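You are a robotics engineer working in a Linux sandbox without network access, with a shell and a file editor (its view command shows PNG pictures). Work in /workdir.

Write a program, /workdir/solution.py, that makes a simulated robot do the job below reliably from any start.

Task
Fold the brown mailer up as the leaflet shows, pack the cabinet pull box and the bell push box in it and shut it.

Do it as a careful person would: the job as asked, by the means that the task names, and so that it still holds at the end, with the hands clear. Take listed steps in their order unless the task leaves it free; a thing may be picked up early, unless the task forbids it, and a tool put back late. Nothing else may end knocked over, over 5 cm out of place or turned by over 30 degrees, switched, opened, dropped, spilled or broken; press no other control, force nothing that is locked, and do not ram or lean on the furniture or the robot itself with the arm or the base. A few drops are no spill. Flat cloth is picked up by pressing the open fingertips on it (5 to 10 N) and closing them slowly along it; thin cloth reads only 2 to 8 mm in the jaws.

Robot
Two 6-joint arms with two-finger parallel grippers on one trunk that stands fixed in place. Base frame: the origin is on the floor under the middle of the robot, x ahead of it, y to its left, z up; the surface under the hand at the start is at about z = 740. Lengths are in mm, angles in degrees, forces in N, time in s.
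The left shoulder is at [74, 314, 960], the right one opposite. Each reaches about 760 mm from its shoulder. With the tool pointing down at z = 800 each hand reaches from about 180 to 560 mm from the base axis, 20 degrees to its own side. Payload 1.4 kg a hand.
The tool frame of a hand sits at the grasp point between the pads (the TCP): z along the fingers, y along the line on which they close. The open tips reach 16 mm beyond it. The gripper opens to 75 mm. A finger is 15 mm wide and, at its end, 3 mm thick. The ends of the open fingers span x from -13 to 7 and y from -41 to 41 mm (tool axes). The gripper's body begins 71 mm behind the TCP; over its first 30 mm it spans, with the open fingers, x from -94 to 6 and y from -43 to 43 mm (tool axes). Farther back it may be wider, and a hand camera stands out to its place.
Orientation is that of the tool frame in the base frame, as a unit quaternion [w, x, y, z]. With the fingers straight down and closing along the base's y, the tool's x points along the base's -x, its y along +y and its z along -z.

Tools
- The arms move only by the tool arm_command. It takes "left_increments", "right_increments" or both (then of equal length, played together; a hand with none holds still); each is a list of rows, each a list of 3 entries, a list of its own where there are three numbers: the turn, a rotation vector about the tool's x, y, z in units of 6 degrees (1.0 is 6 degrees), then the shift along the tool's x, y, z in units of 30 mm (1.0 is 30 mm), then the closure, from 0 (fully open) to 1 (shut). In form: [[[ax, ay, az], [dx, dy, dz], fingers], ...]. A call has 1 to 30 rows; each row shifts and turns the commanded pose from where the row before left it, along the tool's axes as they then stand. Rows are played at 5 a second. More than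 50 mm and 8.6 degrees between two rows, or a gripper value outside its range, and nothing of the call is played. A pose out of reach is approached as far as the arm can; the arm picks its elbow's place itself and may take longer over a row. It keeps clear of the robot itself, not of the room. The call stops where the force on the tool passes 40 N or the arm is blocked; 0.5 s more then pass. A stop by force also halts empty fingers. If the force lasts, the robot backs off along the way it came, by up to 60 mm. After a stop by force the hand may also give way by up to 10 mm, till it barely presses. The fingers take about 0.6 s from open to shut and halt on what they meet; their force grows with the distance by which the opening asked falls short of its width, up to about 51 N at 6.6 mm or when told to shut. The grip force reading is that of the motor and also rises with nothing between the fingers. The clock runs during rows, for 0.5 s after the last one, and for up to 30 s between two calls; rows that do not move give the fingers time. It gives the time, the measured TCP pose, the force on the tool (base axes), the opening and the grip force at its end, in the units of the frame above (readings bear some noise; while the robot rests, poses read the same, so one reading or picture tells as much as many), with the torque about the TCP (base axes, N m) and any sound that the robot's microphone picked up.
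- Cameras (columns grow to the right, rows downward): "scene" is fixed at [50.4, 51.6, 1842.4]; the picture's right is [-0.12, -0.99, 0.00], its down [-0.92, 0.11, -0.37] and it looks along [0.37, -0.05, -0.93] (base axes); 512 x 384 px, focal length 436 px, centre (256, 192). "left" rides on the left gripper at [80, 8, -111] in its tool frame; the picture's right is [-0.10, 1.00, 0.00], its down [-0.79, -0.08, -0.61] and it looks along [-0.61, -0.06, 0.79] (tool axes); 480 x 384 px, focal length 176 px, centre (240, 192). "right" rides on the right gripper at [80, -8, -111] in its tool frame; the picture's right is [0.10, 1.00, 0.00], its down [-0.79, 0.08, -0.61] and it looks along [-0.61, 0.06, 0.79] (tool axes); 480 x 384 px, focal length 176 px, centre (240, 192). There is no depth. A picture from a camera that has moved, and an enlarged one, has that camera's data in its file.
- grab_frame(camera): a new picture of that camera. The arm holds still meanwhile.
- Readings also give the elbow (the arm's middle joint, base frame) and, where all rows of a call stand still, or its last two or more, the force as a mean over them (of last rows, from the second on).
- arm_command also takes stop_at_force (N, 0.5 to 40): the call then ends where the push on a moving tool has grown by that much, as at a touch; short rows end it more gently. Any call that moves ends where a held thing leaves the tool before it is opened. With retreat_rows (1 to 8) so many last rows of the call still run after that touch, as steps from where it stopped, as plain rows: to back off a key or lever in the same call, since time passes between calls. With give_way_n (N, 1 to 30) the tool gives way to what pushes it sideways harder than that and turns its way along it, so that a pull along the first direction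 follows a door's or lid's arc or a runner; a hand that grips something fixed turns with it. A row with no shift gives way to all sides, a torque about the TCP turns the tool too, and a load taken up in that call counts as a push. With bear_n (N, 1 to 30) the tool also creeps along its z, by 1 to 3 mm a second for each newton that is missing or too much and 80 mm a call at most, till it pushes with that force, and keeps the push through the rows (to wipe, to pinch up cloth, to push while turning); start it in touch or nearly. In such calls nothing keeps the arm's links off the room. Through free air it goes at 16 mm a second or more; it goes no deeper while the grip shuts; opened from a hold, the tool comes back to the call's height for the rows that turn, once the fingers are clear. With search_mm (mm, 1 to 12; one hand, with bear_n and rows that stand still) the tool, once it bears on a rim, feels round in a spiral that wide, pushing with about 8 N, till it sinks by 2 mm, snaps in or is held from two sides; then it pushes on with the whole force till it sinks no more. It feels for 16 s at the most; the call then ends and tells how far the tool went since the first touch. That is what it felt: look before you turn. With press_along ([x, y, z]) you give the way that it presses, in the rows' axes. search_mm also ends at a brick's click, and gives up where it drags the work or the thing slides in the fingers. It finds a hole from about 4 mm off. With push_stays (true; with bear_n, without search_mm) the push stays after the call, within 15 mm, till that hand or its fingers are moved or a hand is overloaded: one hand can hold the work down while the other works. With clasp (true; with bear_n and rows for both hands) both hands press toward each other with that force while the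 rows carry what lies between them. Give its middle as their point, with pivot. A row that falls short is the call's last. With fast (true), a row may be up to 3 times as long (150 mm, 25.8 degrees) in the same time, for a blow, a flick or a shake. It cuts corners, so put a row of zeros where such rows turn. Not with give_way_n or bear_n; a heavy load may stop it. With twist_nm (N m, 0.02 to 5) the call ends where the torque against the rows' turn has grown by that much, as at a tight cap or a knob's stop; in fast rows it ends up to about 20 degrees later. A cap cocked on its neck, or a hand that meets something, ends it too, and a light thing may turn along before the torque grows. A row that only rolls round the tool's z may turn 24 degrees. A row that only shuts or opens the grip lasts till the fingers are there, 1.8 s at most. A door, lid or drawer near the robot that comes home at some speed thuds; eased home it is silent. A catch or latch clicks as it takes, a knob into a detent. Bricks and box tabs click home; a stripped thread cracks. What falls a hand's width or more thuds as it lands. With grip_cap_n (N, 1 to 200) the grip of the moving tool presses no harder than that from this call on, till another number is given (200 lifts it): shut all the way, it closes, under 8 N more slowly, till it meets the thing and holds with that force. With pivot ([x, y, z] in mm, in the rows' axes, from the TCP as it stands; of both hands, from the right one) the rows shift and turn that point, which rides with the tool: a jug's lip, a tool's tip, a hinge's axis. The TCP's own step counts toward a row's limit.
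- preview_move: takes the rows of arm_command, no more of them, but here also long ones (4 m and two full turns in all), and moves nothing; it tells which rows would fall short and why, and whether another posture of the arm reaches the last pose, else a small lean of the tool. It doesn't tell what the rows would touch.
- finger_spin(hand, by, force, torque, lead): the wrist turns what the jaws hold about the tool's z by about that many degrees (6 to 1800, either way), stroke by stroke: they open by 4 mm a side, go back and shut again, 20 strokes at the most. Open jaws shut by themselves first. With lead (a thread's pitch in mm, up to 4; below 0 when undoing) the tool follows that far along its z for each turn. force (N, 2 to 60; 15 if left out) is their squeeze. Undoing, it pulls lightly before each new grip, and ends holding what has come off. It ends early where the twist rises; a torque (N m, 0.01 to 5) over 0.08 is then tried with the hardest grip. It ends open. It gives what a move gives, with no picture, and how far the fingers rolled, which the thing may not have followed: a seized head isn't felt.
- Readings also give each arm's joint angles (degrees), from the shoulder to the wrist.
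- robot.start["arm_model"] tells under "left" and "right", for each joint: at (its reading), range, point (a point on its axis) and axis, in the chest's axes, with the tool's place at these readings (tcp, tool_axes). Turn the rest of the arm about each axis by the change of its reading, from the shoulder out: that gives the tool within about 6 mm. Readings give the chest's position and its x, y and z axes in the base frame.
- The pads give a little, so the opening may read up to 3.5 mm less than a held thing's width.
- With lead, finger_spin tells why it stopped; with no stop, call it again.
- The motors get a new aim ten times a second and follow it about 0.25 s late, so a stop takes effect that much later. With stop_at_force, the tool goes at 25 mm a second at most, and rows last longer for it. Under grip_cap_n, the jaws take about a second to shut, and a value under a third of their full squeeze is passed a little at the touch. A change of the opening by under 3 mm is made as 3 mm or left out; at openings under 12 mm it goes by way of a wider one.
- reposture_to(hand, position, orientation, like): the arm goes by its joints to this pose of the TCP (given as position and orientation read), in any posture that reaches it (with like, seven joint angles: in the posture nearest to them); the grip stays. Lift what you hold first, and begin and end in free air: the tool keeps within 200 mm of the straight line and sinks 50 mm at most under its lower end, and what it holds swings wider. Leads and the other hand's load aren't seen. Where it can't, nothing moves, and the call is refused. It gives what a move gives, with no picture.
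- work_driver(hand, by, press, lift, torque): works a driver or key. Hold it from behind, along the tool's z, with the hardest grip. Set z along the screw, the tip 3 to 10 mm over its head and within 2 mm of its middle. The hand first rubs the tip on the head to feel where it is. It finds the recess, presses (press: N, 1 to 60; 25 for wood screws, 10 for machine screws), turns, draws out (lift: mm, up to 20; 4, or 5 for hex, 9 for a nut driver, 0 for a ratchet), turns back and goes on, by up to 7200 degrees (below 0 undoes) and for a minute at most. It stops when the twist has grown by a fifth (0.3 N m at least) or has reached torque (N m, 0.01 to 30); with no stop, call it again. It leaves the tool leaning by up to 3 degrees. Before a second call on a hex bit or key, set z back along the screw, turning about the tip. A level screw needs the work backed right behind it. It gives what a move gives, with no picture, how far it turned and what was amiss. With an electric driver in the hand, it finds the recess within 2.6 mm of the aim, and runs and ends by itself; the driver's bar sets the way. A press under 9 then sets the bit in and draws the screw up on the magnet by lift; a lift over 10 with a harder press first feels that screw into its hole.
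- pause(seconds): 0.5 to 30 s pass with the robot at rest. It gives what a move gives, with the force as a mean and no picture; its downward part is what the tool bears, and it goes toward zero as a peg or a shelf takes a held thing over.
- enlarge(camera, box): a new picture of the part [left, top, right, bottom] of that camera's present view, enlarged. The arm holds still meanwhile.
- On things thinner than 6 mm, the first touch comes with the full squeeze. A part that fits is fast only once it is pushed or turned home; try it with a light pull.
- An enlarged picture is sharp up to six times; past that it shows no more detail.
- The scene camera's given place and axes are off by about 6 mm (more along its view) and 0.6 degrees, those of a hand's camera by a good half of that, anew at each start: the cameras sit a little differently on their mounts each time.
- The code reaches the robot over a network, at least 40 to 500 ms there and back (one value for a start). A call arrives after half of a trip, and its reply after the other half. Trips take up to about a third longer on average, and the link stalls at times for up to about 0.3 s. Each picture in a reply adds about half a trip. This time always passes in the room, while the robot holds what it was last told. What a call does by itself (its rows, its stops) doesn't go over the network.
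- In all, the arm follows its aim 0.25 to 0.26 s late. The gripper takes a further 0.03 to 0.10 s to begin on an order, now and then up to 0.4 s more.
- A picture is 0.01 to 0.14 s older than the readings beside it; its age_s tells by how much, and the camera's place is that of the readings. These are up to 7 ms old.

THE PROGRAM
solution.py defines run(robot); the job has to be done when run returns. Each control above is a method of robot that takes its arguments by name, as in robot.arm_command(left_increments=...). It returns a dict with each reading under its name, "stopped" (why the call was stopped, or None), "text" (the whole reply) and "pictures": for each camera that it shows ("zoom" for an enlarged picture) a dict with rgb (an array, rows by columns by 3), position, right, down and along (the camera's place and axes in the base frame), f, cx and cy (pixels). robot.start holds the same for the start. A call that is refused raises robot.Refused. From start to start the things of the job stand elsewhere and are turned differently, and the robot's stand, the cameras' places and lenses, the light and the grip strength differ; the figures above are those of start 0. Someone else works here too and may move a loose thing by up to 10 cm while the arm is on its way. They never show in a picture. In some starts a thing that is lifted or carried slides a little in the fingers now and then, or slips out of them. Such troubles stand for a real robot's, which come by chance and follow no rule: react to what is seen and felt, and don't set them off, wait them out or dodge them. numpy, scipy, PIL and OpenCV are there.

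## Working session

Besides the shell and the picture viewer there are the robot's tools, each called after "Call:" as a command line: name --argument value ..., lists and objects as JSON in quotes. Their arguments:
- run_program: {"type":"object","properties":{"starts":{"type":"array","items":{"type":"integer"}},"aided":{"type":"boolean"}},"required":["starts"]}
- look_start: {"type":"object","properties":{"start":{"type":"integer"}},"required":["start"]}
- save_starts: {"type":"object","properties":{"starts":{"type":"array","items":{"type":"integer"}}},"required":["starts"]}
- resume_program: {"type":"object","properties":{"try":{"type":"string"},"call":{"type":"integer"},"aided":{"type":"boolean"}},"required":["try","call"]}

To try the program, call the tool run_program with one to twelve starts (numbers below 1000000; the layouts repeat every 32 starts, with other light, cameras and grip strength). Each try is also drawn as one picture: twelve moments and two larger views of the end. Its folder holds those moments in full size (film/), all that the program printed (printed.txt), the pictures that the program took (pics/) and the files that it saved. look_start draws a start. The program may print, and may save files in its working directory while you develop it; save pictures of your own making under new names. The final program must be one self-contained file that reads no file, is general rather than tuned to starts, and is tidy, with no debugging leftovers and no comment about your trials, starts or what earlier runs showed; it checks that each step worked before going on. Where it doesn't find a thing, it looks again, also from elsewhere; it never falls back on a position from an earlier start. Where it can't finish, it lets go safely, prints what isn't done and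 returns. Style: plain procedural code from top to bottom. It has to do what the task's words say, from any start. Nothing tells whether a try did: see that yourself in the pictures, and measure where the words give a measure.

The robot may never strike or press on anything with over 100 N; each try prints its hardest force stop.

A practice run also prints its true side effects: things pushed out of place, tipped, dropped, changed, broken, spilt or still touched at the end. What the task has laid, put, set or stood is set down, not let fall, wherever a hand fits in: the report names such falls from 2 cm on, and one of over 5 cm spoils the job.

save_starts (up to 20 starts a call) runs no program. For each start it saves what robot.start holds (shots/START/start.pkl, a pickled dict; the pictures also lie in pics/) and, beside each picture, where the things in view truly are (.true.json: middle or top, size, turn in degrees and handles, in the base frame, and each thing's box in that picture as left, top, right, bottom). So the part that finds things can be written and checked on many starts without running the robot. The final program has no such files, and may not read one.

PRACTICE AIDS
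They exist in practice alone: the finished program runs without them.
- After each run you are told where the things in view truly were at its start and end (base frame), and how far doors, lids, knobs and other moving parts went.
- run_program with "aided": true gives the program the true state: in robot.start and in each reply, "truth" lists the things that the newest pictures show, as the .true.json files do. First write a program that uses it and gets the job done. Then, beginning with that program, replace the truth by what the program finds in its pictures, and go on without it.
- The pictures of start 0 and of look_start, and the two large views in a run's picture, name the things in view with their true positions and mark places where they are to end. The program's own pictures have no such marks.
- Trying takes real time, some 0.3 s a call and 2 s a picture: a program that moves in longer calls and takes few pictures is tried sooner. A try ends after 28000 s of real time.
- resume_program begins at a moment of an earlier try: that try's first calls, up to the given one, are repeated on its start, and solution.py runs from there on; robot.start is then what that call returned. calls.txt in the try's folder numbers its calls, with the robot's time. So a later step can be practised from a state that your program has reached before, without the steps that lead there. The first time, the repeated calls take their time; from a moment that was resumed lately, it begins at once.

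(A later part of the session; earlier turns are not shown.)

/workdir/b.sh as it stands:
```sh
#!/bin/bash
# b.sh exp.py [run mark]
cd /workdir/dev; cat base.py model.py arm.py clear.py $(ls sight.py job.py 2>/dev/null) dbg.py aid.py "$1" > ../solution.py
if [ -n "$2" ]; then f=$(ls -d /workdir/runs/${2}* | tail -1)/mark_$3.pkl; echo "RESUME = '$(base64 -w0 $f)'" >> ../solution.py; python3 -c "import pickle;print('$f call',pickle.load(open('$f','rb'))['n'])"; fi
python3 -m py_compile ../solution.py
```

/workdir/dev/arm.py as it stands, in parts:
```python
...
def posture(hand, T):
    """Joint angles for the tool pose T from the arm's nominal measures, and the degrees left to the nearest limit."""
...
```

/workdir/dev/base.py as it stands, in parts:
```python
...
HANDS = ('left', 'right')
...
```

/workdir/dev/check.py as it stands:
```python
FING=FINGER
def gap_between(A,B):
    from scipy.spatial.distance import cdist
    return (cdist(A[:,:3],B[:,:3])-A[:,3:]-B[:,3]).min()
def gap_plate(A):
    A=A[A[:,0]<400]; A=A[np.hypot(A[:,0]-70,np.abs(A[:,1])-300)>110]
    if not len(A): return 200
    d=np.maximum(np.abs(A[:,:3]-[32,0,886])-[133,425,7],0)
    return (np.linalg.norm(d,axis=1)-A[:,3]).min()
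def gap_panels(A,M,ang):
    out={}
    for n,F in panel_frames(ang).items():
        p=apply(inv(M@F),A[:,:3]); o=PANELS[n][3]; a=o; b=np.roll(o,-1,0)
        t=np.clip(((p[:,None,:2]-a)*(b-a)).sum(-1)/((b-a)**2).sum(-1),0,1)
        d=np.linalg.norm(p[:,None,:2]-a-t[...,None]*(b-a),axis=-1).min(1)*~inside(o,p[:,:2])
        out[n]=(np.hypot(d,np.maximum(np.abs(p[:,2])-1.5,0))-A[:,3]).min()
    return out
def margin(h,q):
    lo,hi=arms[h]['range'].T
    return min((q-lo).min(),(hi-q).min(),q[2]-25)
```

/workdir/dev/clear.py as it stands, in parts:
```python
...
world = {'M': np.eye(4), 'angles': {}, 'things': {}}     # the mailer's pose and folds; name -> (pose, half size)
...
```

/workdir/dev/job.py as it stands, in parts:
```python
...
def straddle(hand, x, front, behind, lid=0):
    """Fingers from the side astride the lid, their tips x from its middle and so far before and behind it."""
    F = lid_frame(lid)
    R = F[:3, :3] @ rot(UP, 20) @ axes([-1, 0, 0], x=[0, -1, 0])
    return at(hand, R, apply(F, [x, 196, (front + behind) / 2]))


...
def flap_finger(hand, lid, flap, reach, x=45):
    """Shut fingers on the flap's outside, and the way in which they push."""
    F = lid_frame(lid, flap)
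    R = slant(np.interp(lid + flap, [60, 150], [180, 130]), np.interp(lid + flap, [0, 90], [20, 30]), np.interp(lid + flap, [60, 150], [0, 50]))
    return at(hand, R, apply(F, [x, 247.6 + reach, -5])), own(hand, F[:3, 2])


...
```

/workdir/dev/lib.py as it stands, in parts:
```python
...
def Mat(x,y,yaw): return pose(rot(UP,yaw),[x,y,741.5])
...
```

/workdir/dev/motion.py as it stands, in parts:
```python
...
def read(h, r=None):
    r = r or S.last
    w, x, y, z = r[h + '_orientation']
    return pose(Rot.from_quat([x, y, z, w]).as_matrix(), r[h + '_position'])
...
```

```bash
cd /workdir && cat dev/job.py
```

```text
# ---------------------------------------------------------------- poses about the mailer
FLIP_X, FLIP_Y = np.diag([-1.0, 1, 1, 1]), np.diag([1.0, -1, 1, 1])


def slant(heading, dip, roll=90):
    """Tool pointing toward heading (degrees from X) and down by dip; roll turns the camera up from below."""
    z = rot(UP, heading) @ rot([0, 1, 0], dip) @ [1, 0, 0]
    below = rot(UP, heading) @ rot([0, 1, 0], dip) @ [0, 0, -1]
    return axes(z, x=rot(z, roll) @ below)


def at(hand, R, point, tip=TIP):
    """Pose with the tip at a point of the mailer frame; given for the right hand, mirrored for the left."""
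    T = pose(R, np.asarray(point, float) - R @ tip)
    return world['M'] @ (T if hand == 'right' else FLIP_X @ T @ FLIP_Y)


def own(hand, v):
    """A vector of the right hand's version of the mailer frame, in the base frame."""
    return world['M'][:3, :3] @ (np.asarray(v, float) * [SIDE[hand], 1, 1])


def hold(hand, R, x, y, force=20):
    """Presses the shut fingers on the mailer's floor."""
    arms[hand]['tip'] = TIP
    swing({hand: at(hand, R, [x, y, 90])}, grip=1)
    move({hand: at(hand, R, [x, y, 8])}, step=15, rest=1)
    move({hand: at(hand, R, [x, y, 1])}, step=4)
    move({hand: aim(hand)}, push={hand: -force * UP})


def let_go(hand, height=100):
    move({hand: aim(hand)}, push={hand: 0 * UP})
    move({hand: shifted(aim(hand), height * UP)}, step=20)


def prise(hand, hinge, out, length, camera, lean, top=42):
    """Bends a flat panel up: one finger bears behind its crease, the other lifts its edge. True if the edge was held."""
    out, hinge = np.array([*out, 0.0]), np.array([*hinge, 1.5])
    gap = min(75, length + 11)
    camera = np.array([*camera, 0.0])
    flat = rot(np.cross(UP, camera), lean) @ axes([0, 0, -1], x=camera)
    heel = np.array([7 if lean > 0 else -4, -np.sign(flat[:, 1] @ out) * gap / 2, 15])
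    place = lambda a, up=0: at(hand, rot(np.cross(out, UP), a) @ flat, hinge + (length + 5 - gap) * out + up * UP, heel)
    bear = lambda share: heel * [1, share * SIDE[hand], 1]
    swing({hand: place(-3, 60)}, grip=1 - gap / 75)
    move({hand: place(-3, 5)}, step=15, rest=2)
    settle(hand)
    arms[hand]['tip'] = bear(0)
    move({hand: place(-3, -1)}, step=3)
    move({hand: place(-3, -2)}, push={hand: -8 * UP}, rest=1)
    arms[hand]['tip'] = bear(0.4)
    move({hand: place(-3, -3)}, push={hand: -18 * UP}, rest=1)
    move({hand: aim(hand)}, grip=1, rest=6, grip_cap_n=12)
    before = last[hand + '_finger_gap']
    arms[hand]['tip'] = bear(1)
    move({hand: place(top, -2)}, turn=3, rest=1)
    held = last[hand + '_finger_gap'] > length - 10
    print('  prise', before, last[hand + '_finger_gap'], tstr())
    move({hand: aim(hand)}, grip=0, rest=2)
    move({hand: aim(hand)}, push={hand: 0 * UP})
    move({hand: place(top / 2, 60)}, step=15)
    return held


def crease_torque(angle, length=190):
    """N mm that a crease takes while it is being bent to that angle."""
    return (13 * min(1, angle / 15) + 0.36 * angle) * 4.0 * length / 190


def sweep_wall(hand, sy, path):
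    """Pushes the front (sy -1) or back (sy 1) wall along (angle, radius, x, heading, dip), leaning into its crease."""
    for a, r, x, heading, dip in path:
        c, s = np.cos(np.radians(a)), np.sin(np.radians(a))
        goal = at(hand, slant(heading, dip), [x, sy * (HALF_Y + r * c + 5 * s), max(1.5, r * s - 5 * c)])
        move({hand: goal}, step=8, turn=4, push={hand: own(hand, [0, -sy * s, c]) * crease_torque(a) / r})
        show(hand, str(a), world['M'])


def slide_under(hand, R, start, end):
    """Sets the shut fingers down beside a bent panel and slides them under its edge."""
    arms[hand]['tip'] = TIP
    swing({hand: at(hand, R, [*start, 60])}, grip=1)
    move({hand: at(hand, R, [*start, 6])}, step=15, rest=1)
    settle(hand)
    move({hand: [at(hand, R, [*start, 1]), at(hand, R, [*end, 1])]}, step=6, rest=1)
    show(hand, 'under', world['M'])


def raise_front():
    hold('left', slant(180, 58), 10, 25)
    slide_under('right', slant(138, 33), (65, -146), (65, -114))
    sweep_wall('right', -1, [(25, 52, 60, 138, 33), (45, 48, 55, 138, 35), (65, 44, 50, 138, 45), (90, 40, 50, 138, 55),
                             (115, 42, 50, 138, 60), (140, 46, 50, 138, 65)])
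    move({'right': at('right', slant(138, 68), [50, -14, 17])}, step=6, push={'right': -15 * UP}, rest=40)
    show('right', 'pressed', world['M'])
    move({'right': at('right', slant(138, 60), [50, -45, 46])}, step=10, push={'right': 0 * UP})
    move({'right': [at('right', slant(138, 55), p) for p in ([50, -85, 46], [60, -110, 90])]}, step=15)
    let_go('left')


def wing_grip(a, depth=114):
    """The left hand's hold on the lid's wing while the back wall stands at angle a."""
    bend = np.interp(a, [0, 30, 60, 90, 115, 145], [30, 25, 15, -5, -22, -36])
    F = panel_frames({'back': a, 'right wing': bend})['right wing']
    return at('left', F[:3, :3] @ slant(191, 0), apply(F, [depth, 192, 0]))


def raise_back():
    hold('right', slant(150, 55), 35, -15)
    arms['left']['tip'] = TIP
    grip = wing_grip(0)
    before = shifted(grip, own('left', [42, 0, 0]))
    swing({'left': shifted(before, 60 * UP)}, grip=0.62)
    move({'left': shifted(before, 6 * UP)}, step=15, rest=1)
    settle('left')
    move({'left': [before, grip]}, step=6, rest=1); show('left', 'in', world['M'])
    move({'left': grip}, grip=1, rest=4, grip_cap_n=200); show('left', 'pinch', world['M'])
    for a in range(15, 100, 16):
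        normal = [0, -np.sin(np.radians(a)), np.cos(np.radians(a))]
        move({'left': [wing_grip(a - 8), wing_grip(a)]}, step=14, turn=4, push={'left': own('left', normal) * crease_torque(a) / 80})
        show('left', str(a), world['M'])
    move({'left': aim('left')}, push={'left': -6 * UP})
    let_go('right', 30)
    move({'right': at('right', slant(150, 55), [210, -40, 110])}, step=20); show('left', 'alone', world['M'])
    for a in (110, 125, 137, 148):
        move({'left': [wing_grip(a - 6), wing_grip(a)]}, step=10, turn=4); show('left', str(a), world['M'])
    snap('scene')
    move({'left': [wing_grip(a) for a in (135, 120, 105, 90, 78)]}, step=14, turn=4, push={'left': -2 * UP})
    move({'left': aim('left')}, push={'left': 0 * UP}); show('left', 'back', world['M'])
    move({'left': aim('left')}, grip=0.3, rest=2)
    move({'left': wing_grip(78, 175)}, step=15)


def flat_pose(x, y, yaw):
    return pose(rot(UP, yaw), [x, y, 741.5])


def presser(hand, point):
    """Pose of shut fingers standing on a point, leaning back toward their shoulder the farther off it is."""
    away = point[:2] - [60, -300 * SIDE[hand]]
    R = slant(np.degrees(np.arctan2(away[1], away[0])), np.interp(np.linalg.norm(away), [330, 560], [80, 55]), -60 * SIDE[hand])
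    return pose(R, point - R @ TIP)


def drag_flat(goal):
    """Slides the flat blank toward a pose with a finger of each hand on it."""
    M = world['M']
    turn = rotvec(goal[:3, :3] @ M[:3, :3].T)[2]
    share = min(1, 55 / (abs(turn) + 1e-6))
    way = [between(M, goal, s) for s in np.linspace(0, share, 6)]
    spots = np.array([(x, y, 0.5) for x, y in [(0, 0), (0, 95), (0, 185), (0, -95), (60, 190), (-60, 190)]
                      + [(s * x, y) for s in (1, -1) for x, y in ((135, 0), (203, 0), (120, 92), (120, -92), (60, 95), (60, -95))]])
    tracks = np.array([apply(T, spots) for T in way])
    reach = {h: np.linalg.norm(tracks[..., :2] - [60, -300 * SIDE[h]], axis=-1) for h in HANDS}
    cost = {h: (np.maximum(np.abs(reach[h] - 400) - 70, 0).max(0) + np.maximum(270 - tracks[..., 0], 0).max(0)) for h in HANDS}
    across = (tracks[:, :, None, 1] - tracks[:, None, :, 1]).min(0)
    total = cost['left'][:, None] + cost['right'][None] + 3 * np.maximum(190 - across, 0) - 0.1 * np.minimum(across, 320)
    picks = dict(zip(HANDS, np.unravel_index(total.argmin(), total.shape)))
    track = {h: tracks[:, picks[h]] for h in HANDS}
    print('  drag', round(turn), {h: spots[picks[h]][:2] for h in HANDS}, round(total.min()))
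    place = lambda k, up=0: {h: presser(h, track[h][k] + up * UP) for h in HANDS}
    for h in HANDS:
        arms[h]['tip'] = TIP
    swing(place(0, 70), grip=1)
    move(place(0, 6), step=15, rest=1)
    move(place(0), step=4, push={h: -7 * UP for h in HANDS}, rest=1)
    for k in range(1, len(way)):
        pull = {h: track[h][k] - track[h][k - 1] for h in HANDS}
        move(place(k), step=10, push={h: 4 * pull[h] / max(np.linalg.norm(pull[h]), 5) - 7 * UP for h in HANDS})
    for h in HANDS: show(h, '   end')
    move({h: aim(h) for h in HANDS}, push={h: 0 * UP for h in HANDS})
    move({h: shifted(aim(h), 70 * UP) for h in HANDS}, step=15)


def grasp_pose(P, flip, lean, height=7):
    """Tool pose over a box lying at P (x along its length), the jaws across it."""
    R = rot([0, 1, 0], lean) @ axes([0, 0, -1], x=[flip, 0, 0])
    return P @ pose(R, [0, 0, height] - R @ TIP)


def best_grasp(hand, places):
    options = [(flip, lean) for flip in (1, -1) for lean in (0, -12, 12, -24, 24, -34, 34)]
    score = lambda o: min(15, *[posture(hand, grasp_pose(P, *o))[1] for P in places]) - abs(o[1]) / 10
    return max(options, key=score)


def carry(hand, start, goal):
    how = best_grasp(hand, [start, goal])
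    A, B = grasp_pose(start, *how), grasp_pose(goal, *how)
    swing({hand: shifted(A, 70 * UP)}, grip=0)
    move({hand: shifted(A, 25 * UP)}, step=20, rest=1)
    settle(hand)
    move({hand: A}, step=10, rest=1)
    move({hand: A}, grip=1, rest=6, grip_cap_n=15)
    print('  carry', how, last[hand + '_finger_gap'])
    move({hand: [shifted(A, 30 * UP), shifted(B, 30 * UP)]}, step=20)
    move({hand: B}, step=8, rest=1)
    move({hand: B}, grip=0, rest=3)
    move({hand: shifted(B, 80 * UP)}, step=20)


def front_grip(hand, lift=0):
    F = panel_frames({'front': world['angles']['front']})['front']
    return at(hand, F[:3, :3] @ axes([-0.4, 1, 0], x=[1, 0, 0]), apply(F, [55, -HALF_Y - 42 - lift, 0]))


def take_front(hand):
    arms[hand]['tip'] = TIP
    swing({hand: front_grip(hand, 70)}, grip=0.45)
    move({hand: front_grip(hand)}, step=15, rest=1)
    settle(hand)
    move({hand: aim(hand)}, grip=1, rest=4, grip_cap_n=200); show(hand, 'pinch', world['M'])


def follow(hand, grip):
    """Moves the believed place of the mailer by as much as the hand that grips it is off its grip."""
    world['M'] = shifted(world['M'], (apply(tool_pose(hand), TIP) - apply(grip, TIP)) * [1, 1, 0])


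def lean_front(hand, angle, force=12):
    world['angles']['front'] = angle
    move({hand: aim(hand)}, push={hand: -force * UP})
    move({hand: front_grip(hand)}, step=6, turn=4, rest=1); show(hand, 'lean', world['M'])
    follow(hand, front_grip(hand))
    move({hand: front_grip(hand)})


def leave_front(hand):
    move({hand: aim(hand)}, push={hand: 0 * UP})
    move({hand: aim(hand)}, grip=0.5, rest=2)
    move({hand: front_grip(hand, 80)}, step=20)


def shift_mailer(hand, goal):
    """Slides the mailer to a pose by its front wall."""
    M, way = world['M'], []
    for s in np.linspace(0, 1, 5)[1:]:
        world['M'] = between(M, goal, s)
        way.append(front_grip(hand))
    move({hand: way}, step=15, turn=4, rest=1)


def fold_ear(hand, wall):
    """Sweeps an ear round till it lies against its wall, so that it springs back square."""
    sy = 1 if wall == 'back' else -1
    def spot(e, reach=40, up=0, give=0):
        stands = world['angles'][wall]
        stands = np.interp(e, [-10, 33], [stands, max(stands, 64)]) - give
        F = panel_frames({wall: stands, f'right {wall} ear': e})[f'right {wall} ear']
        R = slant(*(np.interp(e, [40, 130], v) for v in ([180, 120], [45, 50], [90, 110]))) if sy > 0 else \
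            slant(np.interp(e, [-20, 40], [170, 150]), 60, np.interp(e, [-20, 60], [55, 90]))
        return at(hand, R, apply(F, [94.9 + reach, sy * (HALF_Y + 30), -5]) + up * UP), own(hand, F[:3, 2])
    first = min(30, world['angles'].get(f'{hand} {wall} ear', 0)) - 25
    arms[hand]['tip'] = TIP
    swing({hand: shifted(spot(first, 75 if sy > 0 else 45, 30)[0], (0 if sy > 0 else 50) * UP)}, grip=1)
    move({hand: spot(first)[0]}, step=15)
    for e in range(33 * (first > -5), 166, 33):
        move({hand: [spot(e - 16)[0], spot(e)[0]]}, step=10, turn=5, push={hand: spot(e)[1] * crease_torque(e, 60) / 40})
    move({hand: spot(175, give=8 * (sy > 0))[0]}, step=5, rest=10)
    show(hand, wall + ' ear', world['M'])
    move({hand: [spot(130)[0], spot(100)[0], spot(70)[0]]}, step=12, push={hand: 0 * UP})
    move({hand: spot(70, 40, 70)[0]}, step=20)


def hold_back_ear(hand):
    """Takes a back ear between the fingers and presses it down, which stands the back wall upright."""
    wall, ear = world['angles']['back'], world['angles'][hand + ' back ear']
    def grip(wall, ear, up=0):
        F = panel_frames({'back': wall, 'right back ear': ear})['right back ear']
        R = F[:3, :3] @ panel_frames({'back': 90, 'right back ear': 90})['right back ear'][:3, :3].T
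        return at(hand, R @ slant(90, 42, 0), apply(F, [94.9 + 38, HALF_Y + 30, 0]) + up * UP)
    arms[hand]['tip'] = TIP
    swing({hand: grip(wall, ear, 70)}, grip=0.5)
    move({hand: grip(wall, ear)}, step=15, rest=1)
    settle(hand)
    move({hand: aim(hand)}, grip=1, rest=4, grip_cap_n=200); show(hand, 'pinch', world['M'])
    move({hand: aim(hand)}, push={hand: -5 * UP})
    move({hand: grip(91, 90)}, step=4, turn=3, push={hand: -15 * UP}, rest=2); show(hand, 'upright', world['M'])


def roll_side(hand):
    """Lifts a side, rolls it over the ears between the open fingers and squeezes it home."""
    slide_under(hand, slant(180, 33), (254, -15), (222, -15))
    for outer, top, inner, reach, dip, force in (
            (20, 6, 25, 52, 33, 2), (45, 10, 36, 50, 33, 2), (68, 10, 42, 48, 33, 2), (86, 12, 46, 46, 33, 2),
            (55, 0, 18, 36, 33, 0), (52, 0, 18, 16, 30, 0), (75, 6, 26, 16, 30, 2), (88, 14, 40, 16, 30, 7),
            (88, 45, 42, 20, 33, 7), (88, 80, 45, 28, 45, 6), (87, 92, 48, 38, 62, 4), (86, 95, 58, 44, 78, 2), (87, 95, 68, 42, 90, 0)):
        F = panel_frames({'right outer': outer, 'right top': top, 'right inner': inner})['right inner']
        tip = apply(F, [172 + reach, -15 - outer / 12, -3])
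        gap = 0 if top < 40 else min(75, (103 - tip[0]) / np.sin(np.radians(dip)))
        R = slant(180, dip) @ rot([0, 1, 0], np.interp(outer, [20, 50], [0, -22]))
        upper = np.array([1.5, np.sign(R[2, 1] - R[0, 1]) * gap / 2, 15])
        arms[hand]['tip'] = upper * [1, SIDE[hand], 1]
        move({hand: at(hand, R, tip, upper)}, step=8, turn=3, gap=gap, push={hand: own(hand, F[:3, 2]) * force}, rest=1)
        show(hand, f'{outer},{top},{inner}', world['M'], arms[hand]['tip'])
    arms[hand]['tip'] = TIP
    deep = lambda x: at(hand, R, [x, -20, 13])
    move({hand: aim(hand)}, gap=32, rest=1)
    move({hand: deep(89)}, step=5, rest=1); show(hand, 'deep', world['M'])
    move({hand: deep(95)}, step=1.5, gap=12, rest=1)
    move({hand: deep(95)}, grip=1, rest=6, grip_cap_n=200); show(hand, 'squeeze', world['M'])
    if not 6 < last[hand + '_finger_gap'] < 12:
        return False
    follow(hand, deep(95))
    top = lambda z: at(hand, R, [95, -10, z])
    move({hand: deep(95)}, gap=26, rest=1)
    move({hand: top(80)}, step=12); show(hand, 'up', world['M'])
    move({hand: top(80)}, gap=4, rest=3)
    settle(hand); show(hand, 'over', world['M'])
    last.pop('heard', None)
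    move({hand: top(71)}, step=3)
    for f in (6, 14):
        move({hand: top(71)}, push={hand: -f * UP}, rest=2); show(hand, 'seat', world['M'])
    move({hand: top(71)}, push={hand: 0 * UP})
    move({hand: top(120)}, step=15)
    return 'click' in last.get('heard', '')


def pack(hand, start, width, spot, tilt, along):
    """Picks a box up and sets it on the mailer's floor, leaning away from the lid."""
    upright = lambda lean: rot([0, 1, 0], lean) @ axes([0, 0, -1], x=[1, 0, 0])
    pick = lambda turn, lean: start @ pose(rot(UP, turn), [0, 0, 0]) @ pose(upright(lean), [along, 0, 9] - upright(lean) @ TIP)
    height = 1.5 + width / 2 * np.sin(np.radians(tilt)) + 9 * np.cos(np.radians(tilt))
    put = lambda lean: at(hand, rot([1, 0, 0], tilt) @ upright(lean), [spot[0] + along, spot[1], height])
    turn, lean = max([(turn, lean) for turn in (0, 180) for lean in (0, 10, 20, 30)],
                     key=lambda o: min(30, posture(hand, pick(*o))[1], posture(hand, put(o[1]))[1]) - o[1] / 10)
    A, B = pick(turn, lean), put(lean)
    arms[hand]['tip'] = TIP
    swing({hand: shifted(A, 70 * UP)}, grip=0)
    move({hand: shifted(A, 25 * UP)}, step=20, rest=1)
    settle(hand)
    move({hand: A}, step=10, rest=1)
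    move({hand: A}, grip=1, rest=6, grip_cap_n=15)
    print('  pack', turn, lean, last[hand + '_finger_gap'])
    move({hand: shifted(A, 90 * UP)}, step=20)
    back = own(hand, [0, -np.tan(np.radians(tilt)), 1])
    swing({hand: shifted(B, 60 * back + 30 * UP)})
    move({hand: shifted(B, 30 * UP)}, step=15, rest=1)
    settle(hand); show(hand, 'over', world['M'])
    move({hand: B}, step=5, push={hand: -2 * UP}, rest=1); show(hand, 'down', world['M'])
    move({hand: B}, gap=width + 7, rest=3); show(hand, 'open', world['M'])
    move({hand: shifted(B, 90 * back)}, step=12, push={hand: 0 * UP})


def push_forward(hand, x, start, end):
    """Slides a packed box toward the front wall with the shut fingers."""
    R = rot([1, 0, 0], 28) @ rot([0, 1, 0], 15) @ axes([0, 0, -1], x=[1, 0, 0])
    move({hand: at(hand, R, [x, start - 30, 80])}, step=15, grip=1, rest=2)
    move({hand: at(hand, R, [x, start, 30])}, step=15, rest=1)
    settle(hand)
    move({hand: [at(hand, R, [x, start, 12]), at(hand, R, [x, end, 12])]}, step=5, rest=2)
    settle(hand); show(hand, 'pushed', world['M'])
    move({hand: [at(hand, R, [x, end + 6, 15]), at(hand, R, [x, end - 30, 100])]}, step=15)


def lid_frame(lid, flap=None):
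    return panel_frames({'back': world['angles']['back'], 'lid': lid, 'flap': flap or 0})['lid' if flap is None else 'flap']


def straddle(hand, x, front, behind, lid=0):
    """Fingers from the side astride the lid, their tips x from its middle and so far before and behind it."""
    F = lid_frame(lid)
    R = F[:3, :3] @ rot(UP, 20) @ axes([-1, 0, 0], x=[0, -1, 0])
    return at(hand, R, apply(F, [x, 196, (front + behind) / 2]))


def follow_wing(hand, path, lid=0):
    for angle, reach, force in path:
        c, s = np.cos(np.radians(angle)), np.sin(np.radians(angle))
        front, behind = reach * s - 3 * c - 2.5 * (angle < 80), np.interp(angle, [85, 110], [-9, -2.5])
        push = own(hand, lid_frame(lid)[:3, :3] @ [-s, 0, max(c, 0)]) * force
        move({hand: straddle(hand, 87.1 + reach * c + 3 * s, front, behind, lid)}, step=8, gap=front - behind, push={hand: push}, rest=1)
        show(hand, f'wing {angle}', world['M'])


def clamp_wing(hand):
    """Folds a wing over between the opening fingers and squeezes it flat on the lid."""
    arms[hand]['tip'] = TIP
    swing({hand: straddle(hand, 185, -14, -14)}, grip=1)
    move({hand: straddle(hand, 137, -14, -14)}, step=15, rest=1)
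    settle(hand)
    follow_wing(hand, [(15, 49, 2), (40, 47, 3), (65, 45, 3), (90, 43, 3), (115, 41, 3), (138, 38, 2)])
    move({hand: straddle(hand, 57, 4.5, -1.5)}, step=3, gap=6, push={hand: 0 * UP})
    move({hand: aim(hand)}, grip=1, rest=4, grip_cap_n=200); show(hand, 'clamp', world['M'])


def free_wing(hand, lid=0):
    follow_wing(hand, [(140, 38, 0), (115, 41, 0), (90, 43, 0)], lid)
    move({hand: straddle(hand, 135, 40, -9, lid)}, step=15)


def flap_finger(hand, lid, flap, reach, x=45):
    """Shut fingers on the flap's outside, and the way in which they push."""
    F = lid_frame(lid, flap)
    R = slant(np.interp(lid + flap, [60, 150], [180, 130]), np.interp(lid + flap, [0, 90], [20, 30]), np.interp(lid + flap, [60, 150], [0, 50]))
    return at(hand, R, apply(F, [x, 247.6 + reach, -5])), own(hand, F[:3, 2])


def fold_flap(hand):
    arms[hand]['tip'] = TIP
    first = flap_finger(hand, 0, -22, 45)[0]
    swing({hand: shifted(first, own(hand, [70, 0, 20]))}, grip=1)
    move({hand: first}, step=15, rest=1)
    for angle in (10, 35, 60, 85, 110, 135, 158):
        T, way = flap_finger(hand, 0, angle, 45)
        move({hand: [flap_finger(hand, 0, angle - 12, 45)[0], T]}, step=8, turn=4, push={hand: 4 * way}, rest=1)
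        show(hand, f'flap {angle}', world['M'])
    move({hand: aim(hand)}, rest=10)
    move({hand: [flap_finger(hand, 0, a, r)[0] for a, r in ((135, 45), (110, 45), (85, 48), (70, 90))]}, step=12, push={hand: 0 * UP})


def crease_lid(hand):
    """Tips the clamped lid most of the way down and lets it come back, so that it rests leaning forward."""
    move({hand: [straddle(hand, 57, 4.5, -1.5, a) for a in range(6, 58, 7)]}, step=8, turn=3, push={hand: -6 * UP}, rest=8); show(hand, 'tipped', world['M'])
    move({hand: [straddle(hand, 57, 4.5, -1.5, a) for a in (45, 35, 26)]}, step=8, turn=3, push={hand: -3 * UP})
    move({hand: aim(hand)}, push={hand: 0 * UP}); show(hand, 'back', world['M'])
    free_wing(hand, 26)


def shut_lid():
    def presser(lid, off=3):
        return at('right', slant(np.interp(lid, [25, 70], [180, 165]), 48, np.interp(lid, [25, 70], [0, 30])), apply(lid_frame(lid), [35, 228, -off]))
    start = world['angles']['lid']
    for hand in HANDS:
        arms[hand]['tip'] = TIP
    swing({'right': presser(start, 25)}, grip=1)
    move({'right': [presser(a) for a in np.linspace(start, 50, 5)]}, step=8, push={'right': -2.5 * UP}, rest=2); show('right', 'half', world['M'])
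    nudge = lambda lid, flap: flap_finger('left', lid, flap, 36, 35)
    swing({'left': shifted(nudge(50, 80)[0], own('left', [20, -25, 15]))}, grip=1)
    move({'left': nudge(50, 85)[0]}, step=10, rest=1)
    settle('left')
    for lid, flap in ((50, 105), (54, 118), (60, 118), (67, 116)):
        T, way = nudge(lid, flap)
        move({'left': T, 'right': presser(lid)}, step=5, push={'left': 2 * way}, rest=2); show('left', f'tuck {lid}', world['M'])
    snap('left'); snap('right'); snap('scene')
    move({'left': shifted(aim('left'), own('left', [15, -25, 10])), 'right': presser(74)}, step=6, push={'left': 0 * UP}, rest=1); show('right', 'in', world['M'])
    swing({'left': rest_pose('left')})
    move({'right': [presser(82), presser(90)]}, step=6, push={'right': -4 * UP}, rest=2); show('right', 'down', world['M'])
    for f in (8, 15):
        move({'right': presser(90)}, push={'right': -f * UP}, rest=4); show('right', 'home', world['M'])
    move({'right': presser(90)}, push={'right': 0 * UP})
    move({'right': presser(90, 70)}, step=8, rest=5); show('right', 'off', world['M'])
```

```bash
cd /workdir && cat dev/dbg.py dev/aid.py dev/e15.py dev/e18.py dev/e21.py dev/e22.py dev/lib.py; cat dry.py
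```

```text
# ---------------------------------------------------------------- development aids
import pickle
np.set_printoptions(precision=1, suppress=True, linewidth=200)
LOG = []
KEY = {'wall top': 'top', 'outer wall': 'outer', 'inner wall': 'inner', 'lid wing': 'wing', 'front wall': 'front', 'back wall': 'back', 'tuck flap': 'flap'}
def short(n):
    n = n.replace('brown mailer ', '')
    for a, b in KEY.items(): n = n.replace(a, b)
    return n
def true_angles(tr=None):
    import collections
    return collections.defaultdict(float, {short(t['name']): t['now'] for t in (tr or last.get('truth') or []) if 'now' in t})
def true_mailer(tr=None):
    m = [t for t in (tr or last.get('truth') or []) if t['name'] == 'brown mailer']
    return '%d,%d,%d,%d,%d' % (*m[0]['centre'], m[0]['yaw'], m[0]['tilt']) if m else ''
def tstr():
    ab = lambda k: ''.join(w[0] for w in k.split()).upper() if ' ' in k else k
    return str(true_mailer()) + ' ' + ' '.join(f'{ab(k)}={v:.0f}' for k, v in sorted(true_angles().items()) if abs(v) > 0.9)
def snap(cam, box=None):
    r = robot.enlarge(camera=cam, box=[int(b) for b in box]) if box is not None else robot.grab_frame(camera=cam)
    p = r['pictures']['zoom' if box is not None else cam]
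    if 'truth' in r: last['truth'] = r['truth']
    LOG.append(dict(cam=cam, box=box, pic=p, state={k: v for k, v in last.items() if k not in ('pictures', 'text')}, arms={h: dict(a) for h, a in arms.items()}))
    return p
def save():
    pickle.dump(dict(log=LOG, start=robot.start), open('log.pkl', 'wb'))
def show(h, tag='', M=None, tip=(1.5, 0, 15)):
    T = tool_pose(h); A = aim(h); Mi = inv(M) if M is not None else np.eye(4)
    want = apply(Mi @ A, tip); tip = apply(Mi @ T, tip)
    print(f"{tag} {h[0]} tip={tip} err={tip - want} F={np.array(last[h + '_ft_force'])} g={last[h + '_finger_gap']:.0f} {tstr()}")
CAL = {11: {'left': ([0.09, -0.19, 0.83, -2.05, -0.25, -0.52], [1.57, -2.47, 4.52, 0.07, 0.19, 0.09]),
            'right': ([-0.27, -0.35, 0.76, -0.64, -0.58, -0.74], [2.95, 3.29, -3.96, -0.2, 0.03, -0.13])},
       27: {'left': ([-1.3, -0.75, 1.56, -0.6, -2.22, 2.16], [-1.8, -0.34, -2.0, 0.06, -0.17, -0.08]), 'right': ([0.29, -1.32, 2.26, -2.45, 0.24, 3.28], [-1.18, 0.82, -0.14, 0.45, -0.08, 0.06])}}
def use_cal(n):
    for h in HANDS:
        arms[h]['offset'] = np.array(CAL[n][h][0]); arms[h]['mount'] = np.array(CAL[n][h][1])
FLATC = {'front': (0, -94.7), 'back': (0, 95.2), 'lid': (0, 188.2), 'flap': (0, 278)}
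for _s, _k in (('left', -1), ('right', 1)):
    FLATC.update({_s + ' ' + n: (_k * x, y) for n, x, y in (('front ear', 122.5, -93.7), ('back ear', 122.5, 93.7), ('outer', 132, 0), ('top', 168.9, 0), ('inner', 205.1, 0), ('wing', 112, 189))})
KNOWN = {}
def true_M(tr=None):
    tr = tr or last['truth']; KNOWN.update(true_angles(tr)); F = panel_frames(KNOWN)
    m = [t for t in tr if t['name'] == 'brown mailer'][0]
    A = [[0, 0, 0]]; B = [m['centre']]
    for t in tr:
        n = short(t['name'])
        if n in FLATC:
            A.append(apply(F[n], [*FLATC[n], 0])); B.append(t['centre'])
    A = np.array(A, float); B = np.array(B, float)
    f = lambda x: np.r_[(apply(pose(rot(UP, x[2]), [x[0], x[1], 741.5]), A) - B)[:, :2].ravel(), (x[2] - m['yaw']) * 1.0]
    x = least_squares(f, [*m['centre'][:2], m['yaw']], loss='soft_l1').x
    return pose(rot(UP, x[2]), [x[0], x[1], 741.5])

def remarks(reply):
    for line in reply['text'].split('\n'):
        if not line.startswith(('t:', 'left_', 'right_', 'chest', 'truth', 'stops so far')) and 'joints allow' not in line and line.strip():
            print('  >>', line[:300])
def preview(h, T):
    D = inv(arms[h]['sent']) @ T
    r = robot.preview_move(**{h + '_increments': [[(rotvec(D[:3, :3]) / 6).tolist(), (D[:3, 3] / 30).tolist(), 0.0]]})
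    return r['text']

RESUME = None
class Counter:
    """Counts the calls, so that a checkpoint knows its call number."""
    def __init__(s, r, n=0): s.r = r; s.n = n; s.start = r.start; s.Refused = getattr(r, 'Refused', Exception); s.dry = hasattr(r, 'T') and isinstance(r.T, dict)
    def __getattr__(s, k):
        def f(*a, **kw):
            s.n += 1
            return getattr(s.r, k)(*a, **kw)
        return f
def mark(name, **extra):
    pickle.dump(dict(n=robot.n, arms=arms, last={k: v for k, v in last.items() if k != 'pictures'}, known=dict(KNOWN), extra=extra, world=globals().get('world')), open(f'mark_{name}.pkl', 'wb'))
    print(f'[{name} call {robot.n} t={last["t"]:.0f}]', tstr())
def begin(r):
    global robot
    if RESUME is None:
        connect(Counter(r)); return None
    import base64
    S = pickle.loads(base64.b64decode(RESUME)); robot = Counter(r, S['n']); arms.update(S['arms']); last.update(S['last']); KNOWN.update(S['known'])
    if S['world'] is not None: world.update(S['world'])
    for h in HANDS: arms[h].setdefault('load', np.zeros((0, 4)))
    if robot.dry: r.resume(S)
    return S
def see(dry=None, **ang):
    swing({h:rest_pose(h) for h in HANDS}); snap('scene'); print('see',tstr())
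    if not robot.dry: world['M']=true_M(); world['angles'].update(KNOWN)
    else:
        if dry is not None: world['M']=dry
        world['angles'].update({k.replace('_',' '):v for k,v in ang.items()})
def note():
    KNOWN.update(true_angles()); 
    if not robot.dry: world['angles'].update(KNOWN)
def item(n):
    t=[t for t in last['truth'] if t['name'].startswith(n)][0]
    return pose(rot(UP,t['yaw']),[*t['centre'][:2],740])
def where():
    for t in last['truth']:
        if t['name'].endswith(' box'): print('   ',t['name'],apply(inv(world['M']),t['centre']),round(t['yaw']-rotvec(world['M'][:3,:3])[2]),t.get('tilt'))
def see(dry=None):
    swing({h:rest_pose(h) for h in HANDS}); snap('scene'); print('see',tstr())
    if not robot.dry: world['M']=true_M()
    elif dry is not None: world['M']=dry
def item(n):
    t=[t for t in last['truth'] if t['name'].startswith(n)][0]
    return pose(rot(UP,t['yaw']),[*t['centre'][:2],740])
def run(r):
    S=begin(r); use_cal(27); F=flat_pose(410,110,-56)
    if S is None:
        see(true_M())
        carry('left',item('cabinet'),pose(rot(UP,180),[400,520,740]))
        for k in range(3):
            drag_flat(F); see(F)
            d=apart(world['M'],F)
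            if d[0]<15 and d[1]<4: break
        mark('placed')
        for a in (('left',(87.1,190),(1,0),57.1,(0,-1),34,45),('left',(30,-61.5),(0,-1),66.2,(1,0),20,45)):
            for k in range(3):
                if prise(*a): break
        see(); mark('prised')
        raise_front(); see(); mark('front')
    raise_back(); see(); mark('back')
def see(dry=None, **ang):
    swing({h:rest_pose(h) for h in HANDS}); snap('scene'); print('see',tstr())
    if not robot.dry: world['M']=true_M(); world['angles'].update(KNOWN)
    else:
        if dry is not None: world['M']=dry
        world['angles'].update({k.replace('_',' '):v for k,v in ang.items()})
def note():
    KNOWN.update(true_angles()); 
    if not robot.dry: world['angles'].update(KNOWN)
def run(r):
    S=begin(r); use_cal(27); C=flat_pose(435,10,-90); world['angles'].update(KNOWN)
    if STAGE<1:
        raise_front(); see(front=88,left_front_ear=-25,right_front_ear=-25); mark('front')
    if STAGE<2:
        raise_back(); see(flat_pose(431,106,-56),back=70); take_front('right'); shift_mailer('right',C); leave_front('right'); see(C); mark('square')
    if STAGE<3:
        for h in ('right','left'):
            take_front(OTHER[h]); shift_mailer(OTHER[h],C); lean_front(OTHER[h],74)
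            fold_ear(h,'back'); fold_ear(h,'front')
            swing({h:rest_pose(h)}); lean_front(OTHER[h],92); leave_front(OTHER[h])
            note(); see(left_back_ear=85,back=55)
        mark('ears')
    h='right'
    if STAGE<4:
        for k in range(3):
            if prise(h,(172,0),(1,0),63.8,(0,-1),18,45) or robot.dry: break
        note(); mark('prised')
    hold_back_ear('left'); mark('held'); roll_side(h); swing({h:rest_pose(h)})
    move({'left':aim('left')},push={'left':0*UP}); move({'left':aim('left')},grip=0.5,rest=2); let_go('left'); see(); mark('side')
STAGE=2
def run(r):
    S=begin(r); use_cal(27); note(); h='left'; M=world['M']
    R=slant(180,90)@rot([0,1,0],-22); P=lambda z,y=-15: at(h,R,[95,y,z])
    swing({h:P(110)},grip=0.6); move({h:P(75)},step=15,rest=1); settle(h); move({h:P(22)},step=10,rest=1); show(h,'in',M)
    move({h:P(22)},grip=1,rest=5,grip_cap_n=200); show(h,'hard',M); print(last[h+'_finger_force'])
    move({h:P(22)},grip=1,rest=3,grip_cap_n=10); show(h,'light',M); print(last[h+'_finger_force'])
    for f in (8,16,22):
        move({h:P(18)},push={h:-f*UP},rest=2); show(h,'down %d'%f,M)
    move({h:aim(h)},push={h:0*UP}); move({h:aim(h)},gap=28,rest=2); show(h,'open',M)
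    move({h:P(80,-10)},step=12); move({h:P(80,-10)},gap=4,rest=3); settle(h)
    for f in (6,14):
        move({h:P(71,-10)},push={h:-f*UP},rest=2); show(h,'seat %d'%f,M)
    move({h:aim(h)},push={h:0*UP}); move({h:P(120)},step=15); see(); mark('sides')
def run(r):
    S=begin(r); use_cal(27); note()
    if STAGE<1:
        red=pose(rot(UP,-144),[558,-218,740]); teal=pose(rot(UP,180),[403,520,740])
        pack('right',red,50,(5,0),10,0); push_forward('right',5,40,7); see(); where()
        pack('left',teal,45,(-4,32),24,0); see(); where(); mark('packed')
    if STAGE<2:
        take_front('right'); shift_mailer('right',flat_pose(445,-10,-98)); lean_front('right',89)
        clamp_wing('left'); world['angles']['left wing']=178; move({'left':aim('left')},push={'left':-10*UP}); leave_front('right'); mark('clamped')
    if STAGE<3:
        fold_flap('right'); world['angles']['flap']=90; mark('flap')
    if STAGE<4:
        clamp_wing('right'); move({'right':aim('right')},rest=6); free_wing('right'); world['angles']['right wing']=95; swing({'right':rest_pose('right')}); mark('wings')
    if STAGE<5:
        crease_lid('left'); world['angles'].update({'lid':26,'left wing':100}); see(); where(); mark('creased')
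    shut_lid(); see(); where(); mark('shut')
STAGE=0
import glob,sys,os
for _f in ('base','model','arm','clear','dbg'): exec(open(f'/workdir/dev/{_f}.py').read())
def load(n=''):
    return pickle.load(open(sorted(glob.glob(f'/workdir/runs/{n}*'))[-1]+'/log.pkl','rb'))
exec(open('/workdir/dev/check.py').read())
class _R: pass
_r=_R(); _r.start=pickle.load(open('/workdir/shots/27/start.pkl','rb')); connect(_r)
def Mat(x,y,yaw): return pose(rot(UP,yaw),[x,y,741.5])
def ok(h,T,gap=75):
    q,m=posture(h,T); B=arm_balls(h,q,gap)
    return m,gap_plate(B),(B[len(FING)*2:,2]-B[len(FING)*2:,3]).min()-740
# kinematic dry run of solution.py: dry.py START
import sys,pickle,runpy,numpy as np,os,json,glob
from scipy.spatial.transform import Rotation as R
st=pickle.load(open(f'/workdir/shots/{sys.argv[1]}/start.pkl','rb'))
st['truth']=json.load(open(f'/workdir/shots/{sys.argv[1]}/pics/000_scene.true.json'))['things']
os.makedirs('/tmp/dry',exist_ok=True); os.chdir('/tmp/dry')
G=runpy.run_path('/workdir/solution.py'); g=G['run'].__globals__
exec(open('/workdir/dev/check.py').read(),g)
class Robot:
    class Refused(Exception): pass
    start=st
    def __init__(s):
        s.s={k:v for k,v in st.items() if k not in('pictures','arm_model')}; s.T={}; s.n=0
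        for h in('left','right'):
            w,x,y,z=st[h+'_orientation']; s.T[h]=g['pose'](R.from_quat([x,y,z,w]).as_matrix(),st[h+'_position'])
    def arm_command(s,**k):
        worst=[999,999,999,999]; n=max(len(k.get(h+'_increments') or []) for h in g['HANDS'])
        if not hasattr(s,'q'): s.q={h:g['read_joints'](h) for h in g['HANDS']}; s.gap={h:75 for h in g['HANDS']}
        TT=dict(s.T); hit={}
        for i in range(n):
            for h in g['HANDS']:
                if k.get(h+'_increments'):
                    a,d,f=k[h+'_increments'][i]; TT[h]=TT[h]@g['twist'](np.r_[np.array(d)*30,np.array(a)*6]); s.q[h]=g['inverse'](h,TT[h],s.q[h],False)[0]; s.gap[h]=75*(1-f)
            if i%2==0 or i==n-1:
                B={h:g['arm_balls'](h,s.q[h],s.gap[h]) for h in g['HANDS']}
                for h in g['HANDS']:
                    if k.get(h+'_increments'):
                        q=g['arms'][h]; A=g['arm_balls'](h,s.q[h]-q['lean']+g['joint_error'](h,s.q[h]),s.gap[h]); A=A[A[:,3]>0]
                        for nm,v in g['gap_panels'](A,g['world']['M'],g['world']['angles']).items(): hit[h[0]+':'+nm]=min(v,hit.get(h[0]+':'+nm,99))
                worst=np.minimum(worst,[g['gap_between'](B['left'],B['right']),min(map(g['gap_plate'],B.values())),g['margin']('left',s.q['left']),g['margin']('right',s.q['right'])])
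        s.n+=1
        hit={k:round(v) for k,v in hit.items() if v<3}
        if hit: print('  !! call',s.n,'panels',hit)
        if worst[0]<25 or worst[1]<20 or min(worst[2:])<4: print('  !! call',s.n,'arms,plate,jl,jr',np.round(worst),s.q['left'].round() if worst[2]<4 else '',s.q['right'].round() if worst[3]<4 else '')
        for h in('left','right'):
            rows=k.get(h+'_increments')
            if not rows: continue
            assert len(rows)<=30
            for a,d,f in rows:
                assert np.linalg.norm(a)*6<=8.6 and np.linalg.norm(d)*30<=50 and 0<=f<=1,(a,d,f)
                s.T[h]=s.T[h]@g['twist'](np.r_[np.array(d)*30,np.array(a)*6])
            q=g['arms'][h]['q']; T=g['forward'](h,q)[0]
            x,y,z,w=R.from_matrix(T[:3,:3]).as_quat(); s.s[h+'_orientation']=[w,x,y,z]; s.s[h+'_position']=list(T[:3,3]); s.s[h+'_joint angles']=list(np.insert(q,2,0)); s.s[h+'_finger_gap']=75*(1-f); n=len(rows)
        s.s['t']=round(s.s['t']+n*.2+.7,1); return dict(s.s,pictures={},stopped=None,text='')
    def resume(s,S):
        s.s=dict(S['last']); s.T={h:S['arms'][h]['sent'] for h in g['HANDS']}; s.q={h:S['arms'][h]['q'] for h in g['HANDS']}; s.gap={h:75*(1-S['arms'][h]['grip']) for h in g['HANDS']}
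    def reposture_to(s,**k): return dict(s.s)
    def preview_move(s,**k): return dict(text="")
    def pause(s,seconds): s.s['t']+=seconds; return dict(s.s)
    def grab_frame(s,camera): return dict(pictures=st['pictures'])
    def enlarge(s,camera,box): return dict(pictures={'zoom':st['pictures'][camera]})
r=Robot(); G['run'](r); print('dry ok, t=',r.s['t'])
```

```bash
cd /workdir && cat > t.py <<'EOF'
exec(open('dev/lib.py').read()); exec(open('dev/job.py').read())
world['angles'].update(back=90,front=89)
def poses(h):
    L=[straddle(h,165,-14,-14),straddle(h,137,-14,-14)]
    for angle,reach in [(15,49),(65,45),(115,41),(138,38)]:
        c,s=np.cos(np.radians(angle)),np.sin(np.radians(angle))
        front, behind = reach * s - 3 * c - 2.5 * (angle < 80), np.interp(angle, [85, 110], [-9, -2.5])
        L.append(straddle(h,87.1+reach*c+3*s,front,behind))
    L+= [straddle(h,57,4.5,-1.5,a) for a in (0,26,58)]
    return L
for x in (425,445):
  for y in (-60,-10,40):
    for yaw in (-98,-90,-82):
        world['M']=Mat(x,y,yaw)
        print(x,y,yaw,[ [round(posture(h,T)[1]) for T in poses(h)] for h in HANDS], [round(posture('right',flap_finger('right',0,a,45)[0])[1]) for a in (-22,35,110,158)])
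world['M']=Mat(445,-10,-90)
for T in poses('left'): print(posture('left',T)[0])
EOF
python3 t.py
```

```text
425 -60 -98 [[15, 18, 18, 19, 20, 21, 21, 26, 21], [15, 18, 18, 18, 20, 21, 21, 27, 4]] [21, 26, 45, 36]
425 -60 -90 [[19, 20, 20, 22, 25, 25, 25, 34, 12], [0, 9, 9, 18, 18, 18, 18, 20, 20]] [19, 23, 45, 42]
425 -60 -82 [[22, 24, 24, 27, 31, 32, 32, 44, 5], [-34, -17, -12, 1, 13, 17, 18, 17, 14]] [1, 13, 39, 48]
425 -10 -98 [[-3, 10, 14, 18, 18, 19, 19, 22, 25], [18, 19, 19, 21, 24, 25, 25, 34, 2]] [25, 30, 48, 40]
425 -10 -90 [[18, 18, 18, 19, 21, 22, 22, 28, 11], [17, 18, 18, 18, 20, 20, 20, 26, 12]] [21, 25, 51, 45]
425 -10 -82 [[19, 20, 20, 23, 26, 27, 27, 37, 2], [-11, 2, 6, 18, 18, 18, 18, 20, 22]] [12, 23, 44, 50]
425 40 -98 [[-23, -10, -5, 8, 18, 18, 18, 18, 17], [20, 22, 23, 25, 29, 30, 30, 41, 4]] [30, 35, 52, 46]
425 40 -90 [[6, 16, 17, 18, 19, 19, 19, 22, 16], [18, 19, 19, 21, 23, 24, 24, 32, 11]] [24, 29, 57, 50]
425 40 -82 [[18, 18, 18, 19, 21, 22, 22, 30, 3], [9, 18, 18, 18, 19, 20, 20, 24, 22]] [15, 25, 49, 55]
445 -60 -98 [[5, 10, 17, 19, 20, 20, 21, 26, 25], [17, 18, 18, 18, 20, 21, 21, 27, 9]] [21, 26, 50, 41]
445 -60 -90 [[19, 20, 20, 22, 24, 25, 25, 33, 15], [-4, 8, 10, 18, 18, 18, 18, 20, 23]] [19, 23, 45, 46]
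445 -60 -82 [[21, 24, 24, 27, 30, 31, 31, 42, 9], [-33, -28, -22, -4, 12, 15, 15, 17, 14]] [-14, 8, 39, 53]
445 -10 -98 [[-18, 2, 7, 18, 18, 19, 19, 21, 24], [18, 19, 19, 21, 24, 25, 25, 33, 6]] [25, 30, 53, 45]
445 -10 -90 [[18, 18, 18, 19, 21, 21, 21, 28, 16], [17, 18, 18, 18, 20, 20, 20, 25, 17]] [21, 25, 51, 50]
445 -10 -82 [[19, 20, 20, 22, 26, 26, 26, 36, 7], [-23, -8, -1, 15, 18, 18, 18, 20, 21]] [2, 21, 44, 56]
445 40 -98 [[-29, -24, -13, 3, 18, 18, 18, 18, 17], [20, 22, 22, 25, 28, 29, 29, 40, 8]] [29, 34, 57, 51]
445 40 -90 [[4, 16, 17, 18, 18, 19, 19, 22, 20], [18, 19, 19, 20, 23, 23, 23, 31, 15]] [24, 28, 56, 55]
445 40 -82 [[18, 18, 18, 19, 21, 22, 22, 29, 7], [0, 8, 14, 18, 19, 20, 20, 24, 26]] [5, 22, 49, 60]
[ -1.2  50.4  70.3  62.5  20.  -93.4]
[  2.3  47.5  75.6  50.5  20.1 -83.3]
[  2.6  44.4  81.3  47.2  20.2 -82.4]
[  6.2  39.5  90.6  33.5  20.9 -72.5]
[ 11.   37.7  95.   19.6  22.7 -60.5]
[ 12.3  38.8  93.6  17.2  23.4 -57.5]
[ 12.5  41.   89.8  18.5  23.4 -57.1]
[ 14.9  29.3 120.5 -21.3  29.6 -62. ]
[ 18.2  38.7 141.4 -72.4  36.7 -73.9]
```

```bash
cd /workdir && sed -i 's/straddle(hand, 185, -14, -14)/straddle(hand, 170, -14, -14)/' dev/job.py && sed -i 's/flat_pose(445,-10,-98)/flat_pose(440,-10,-90)/' dev/e22.py && ./b.sh e22.py 043 sides && python3 dry.py 27 | grep -E '!!|dry|reach|Error'
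```

```text
/workdir/runs/043_start27/mark_sides.pkl call 422
  !! call 42 panels {'l:left wing': 2}
  !! call 43 panels {'l:left wing': 2}
  !! call 66 panels {'r:right wing': 0}
  !! call 67 panels {'r:right wing': -1}
  !! call 68 panels {'r:right wing': 0}
  !! call 69 panels {'r:right wing': 0}
  !! call 92 panels {'r:lid': 0, 'r:flap': 1}
  !! route left 0 24 106
  !! call 94 panels {'r:lid': -11, 'r:flap': -12, 'r:right wing': -11}
  !! call 95 panels {'r:lid': -10, 'r:flap': -12, 'r:right wing': -12}
  !! call 96 panels {'r:lid': -11, 'r:flap': -12, 'r:right wing': -12}
  !! call 97 panels {'r:lid': -12, 'r:flap': -12, 'r:right wing': -12}
  !! call 98 panels {'r:lid': -3, 'r:flap': -5, 'r:right wing': 3}
dry ok, t= 967.6
```

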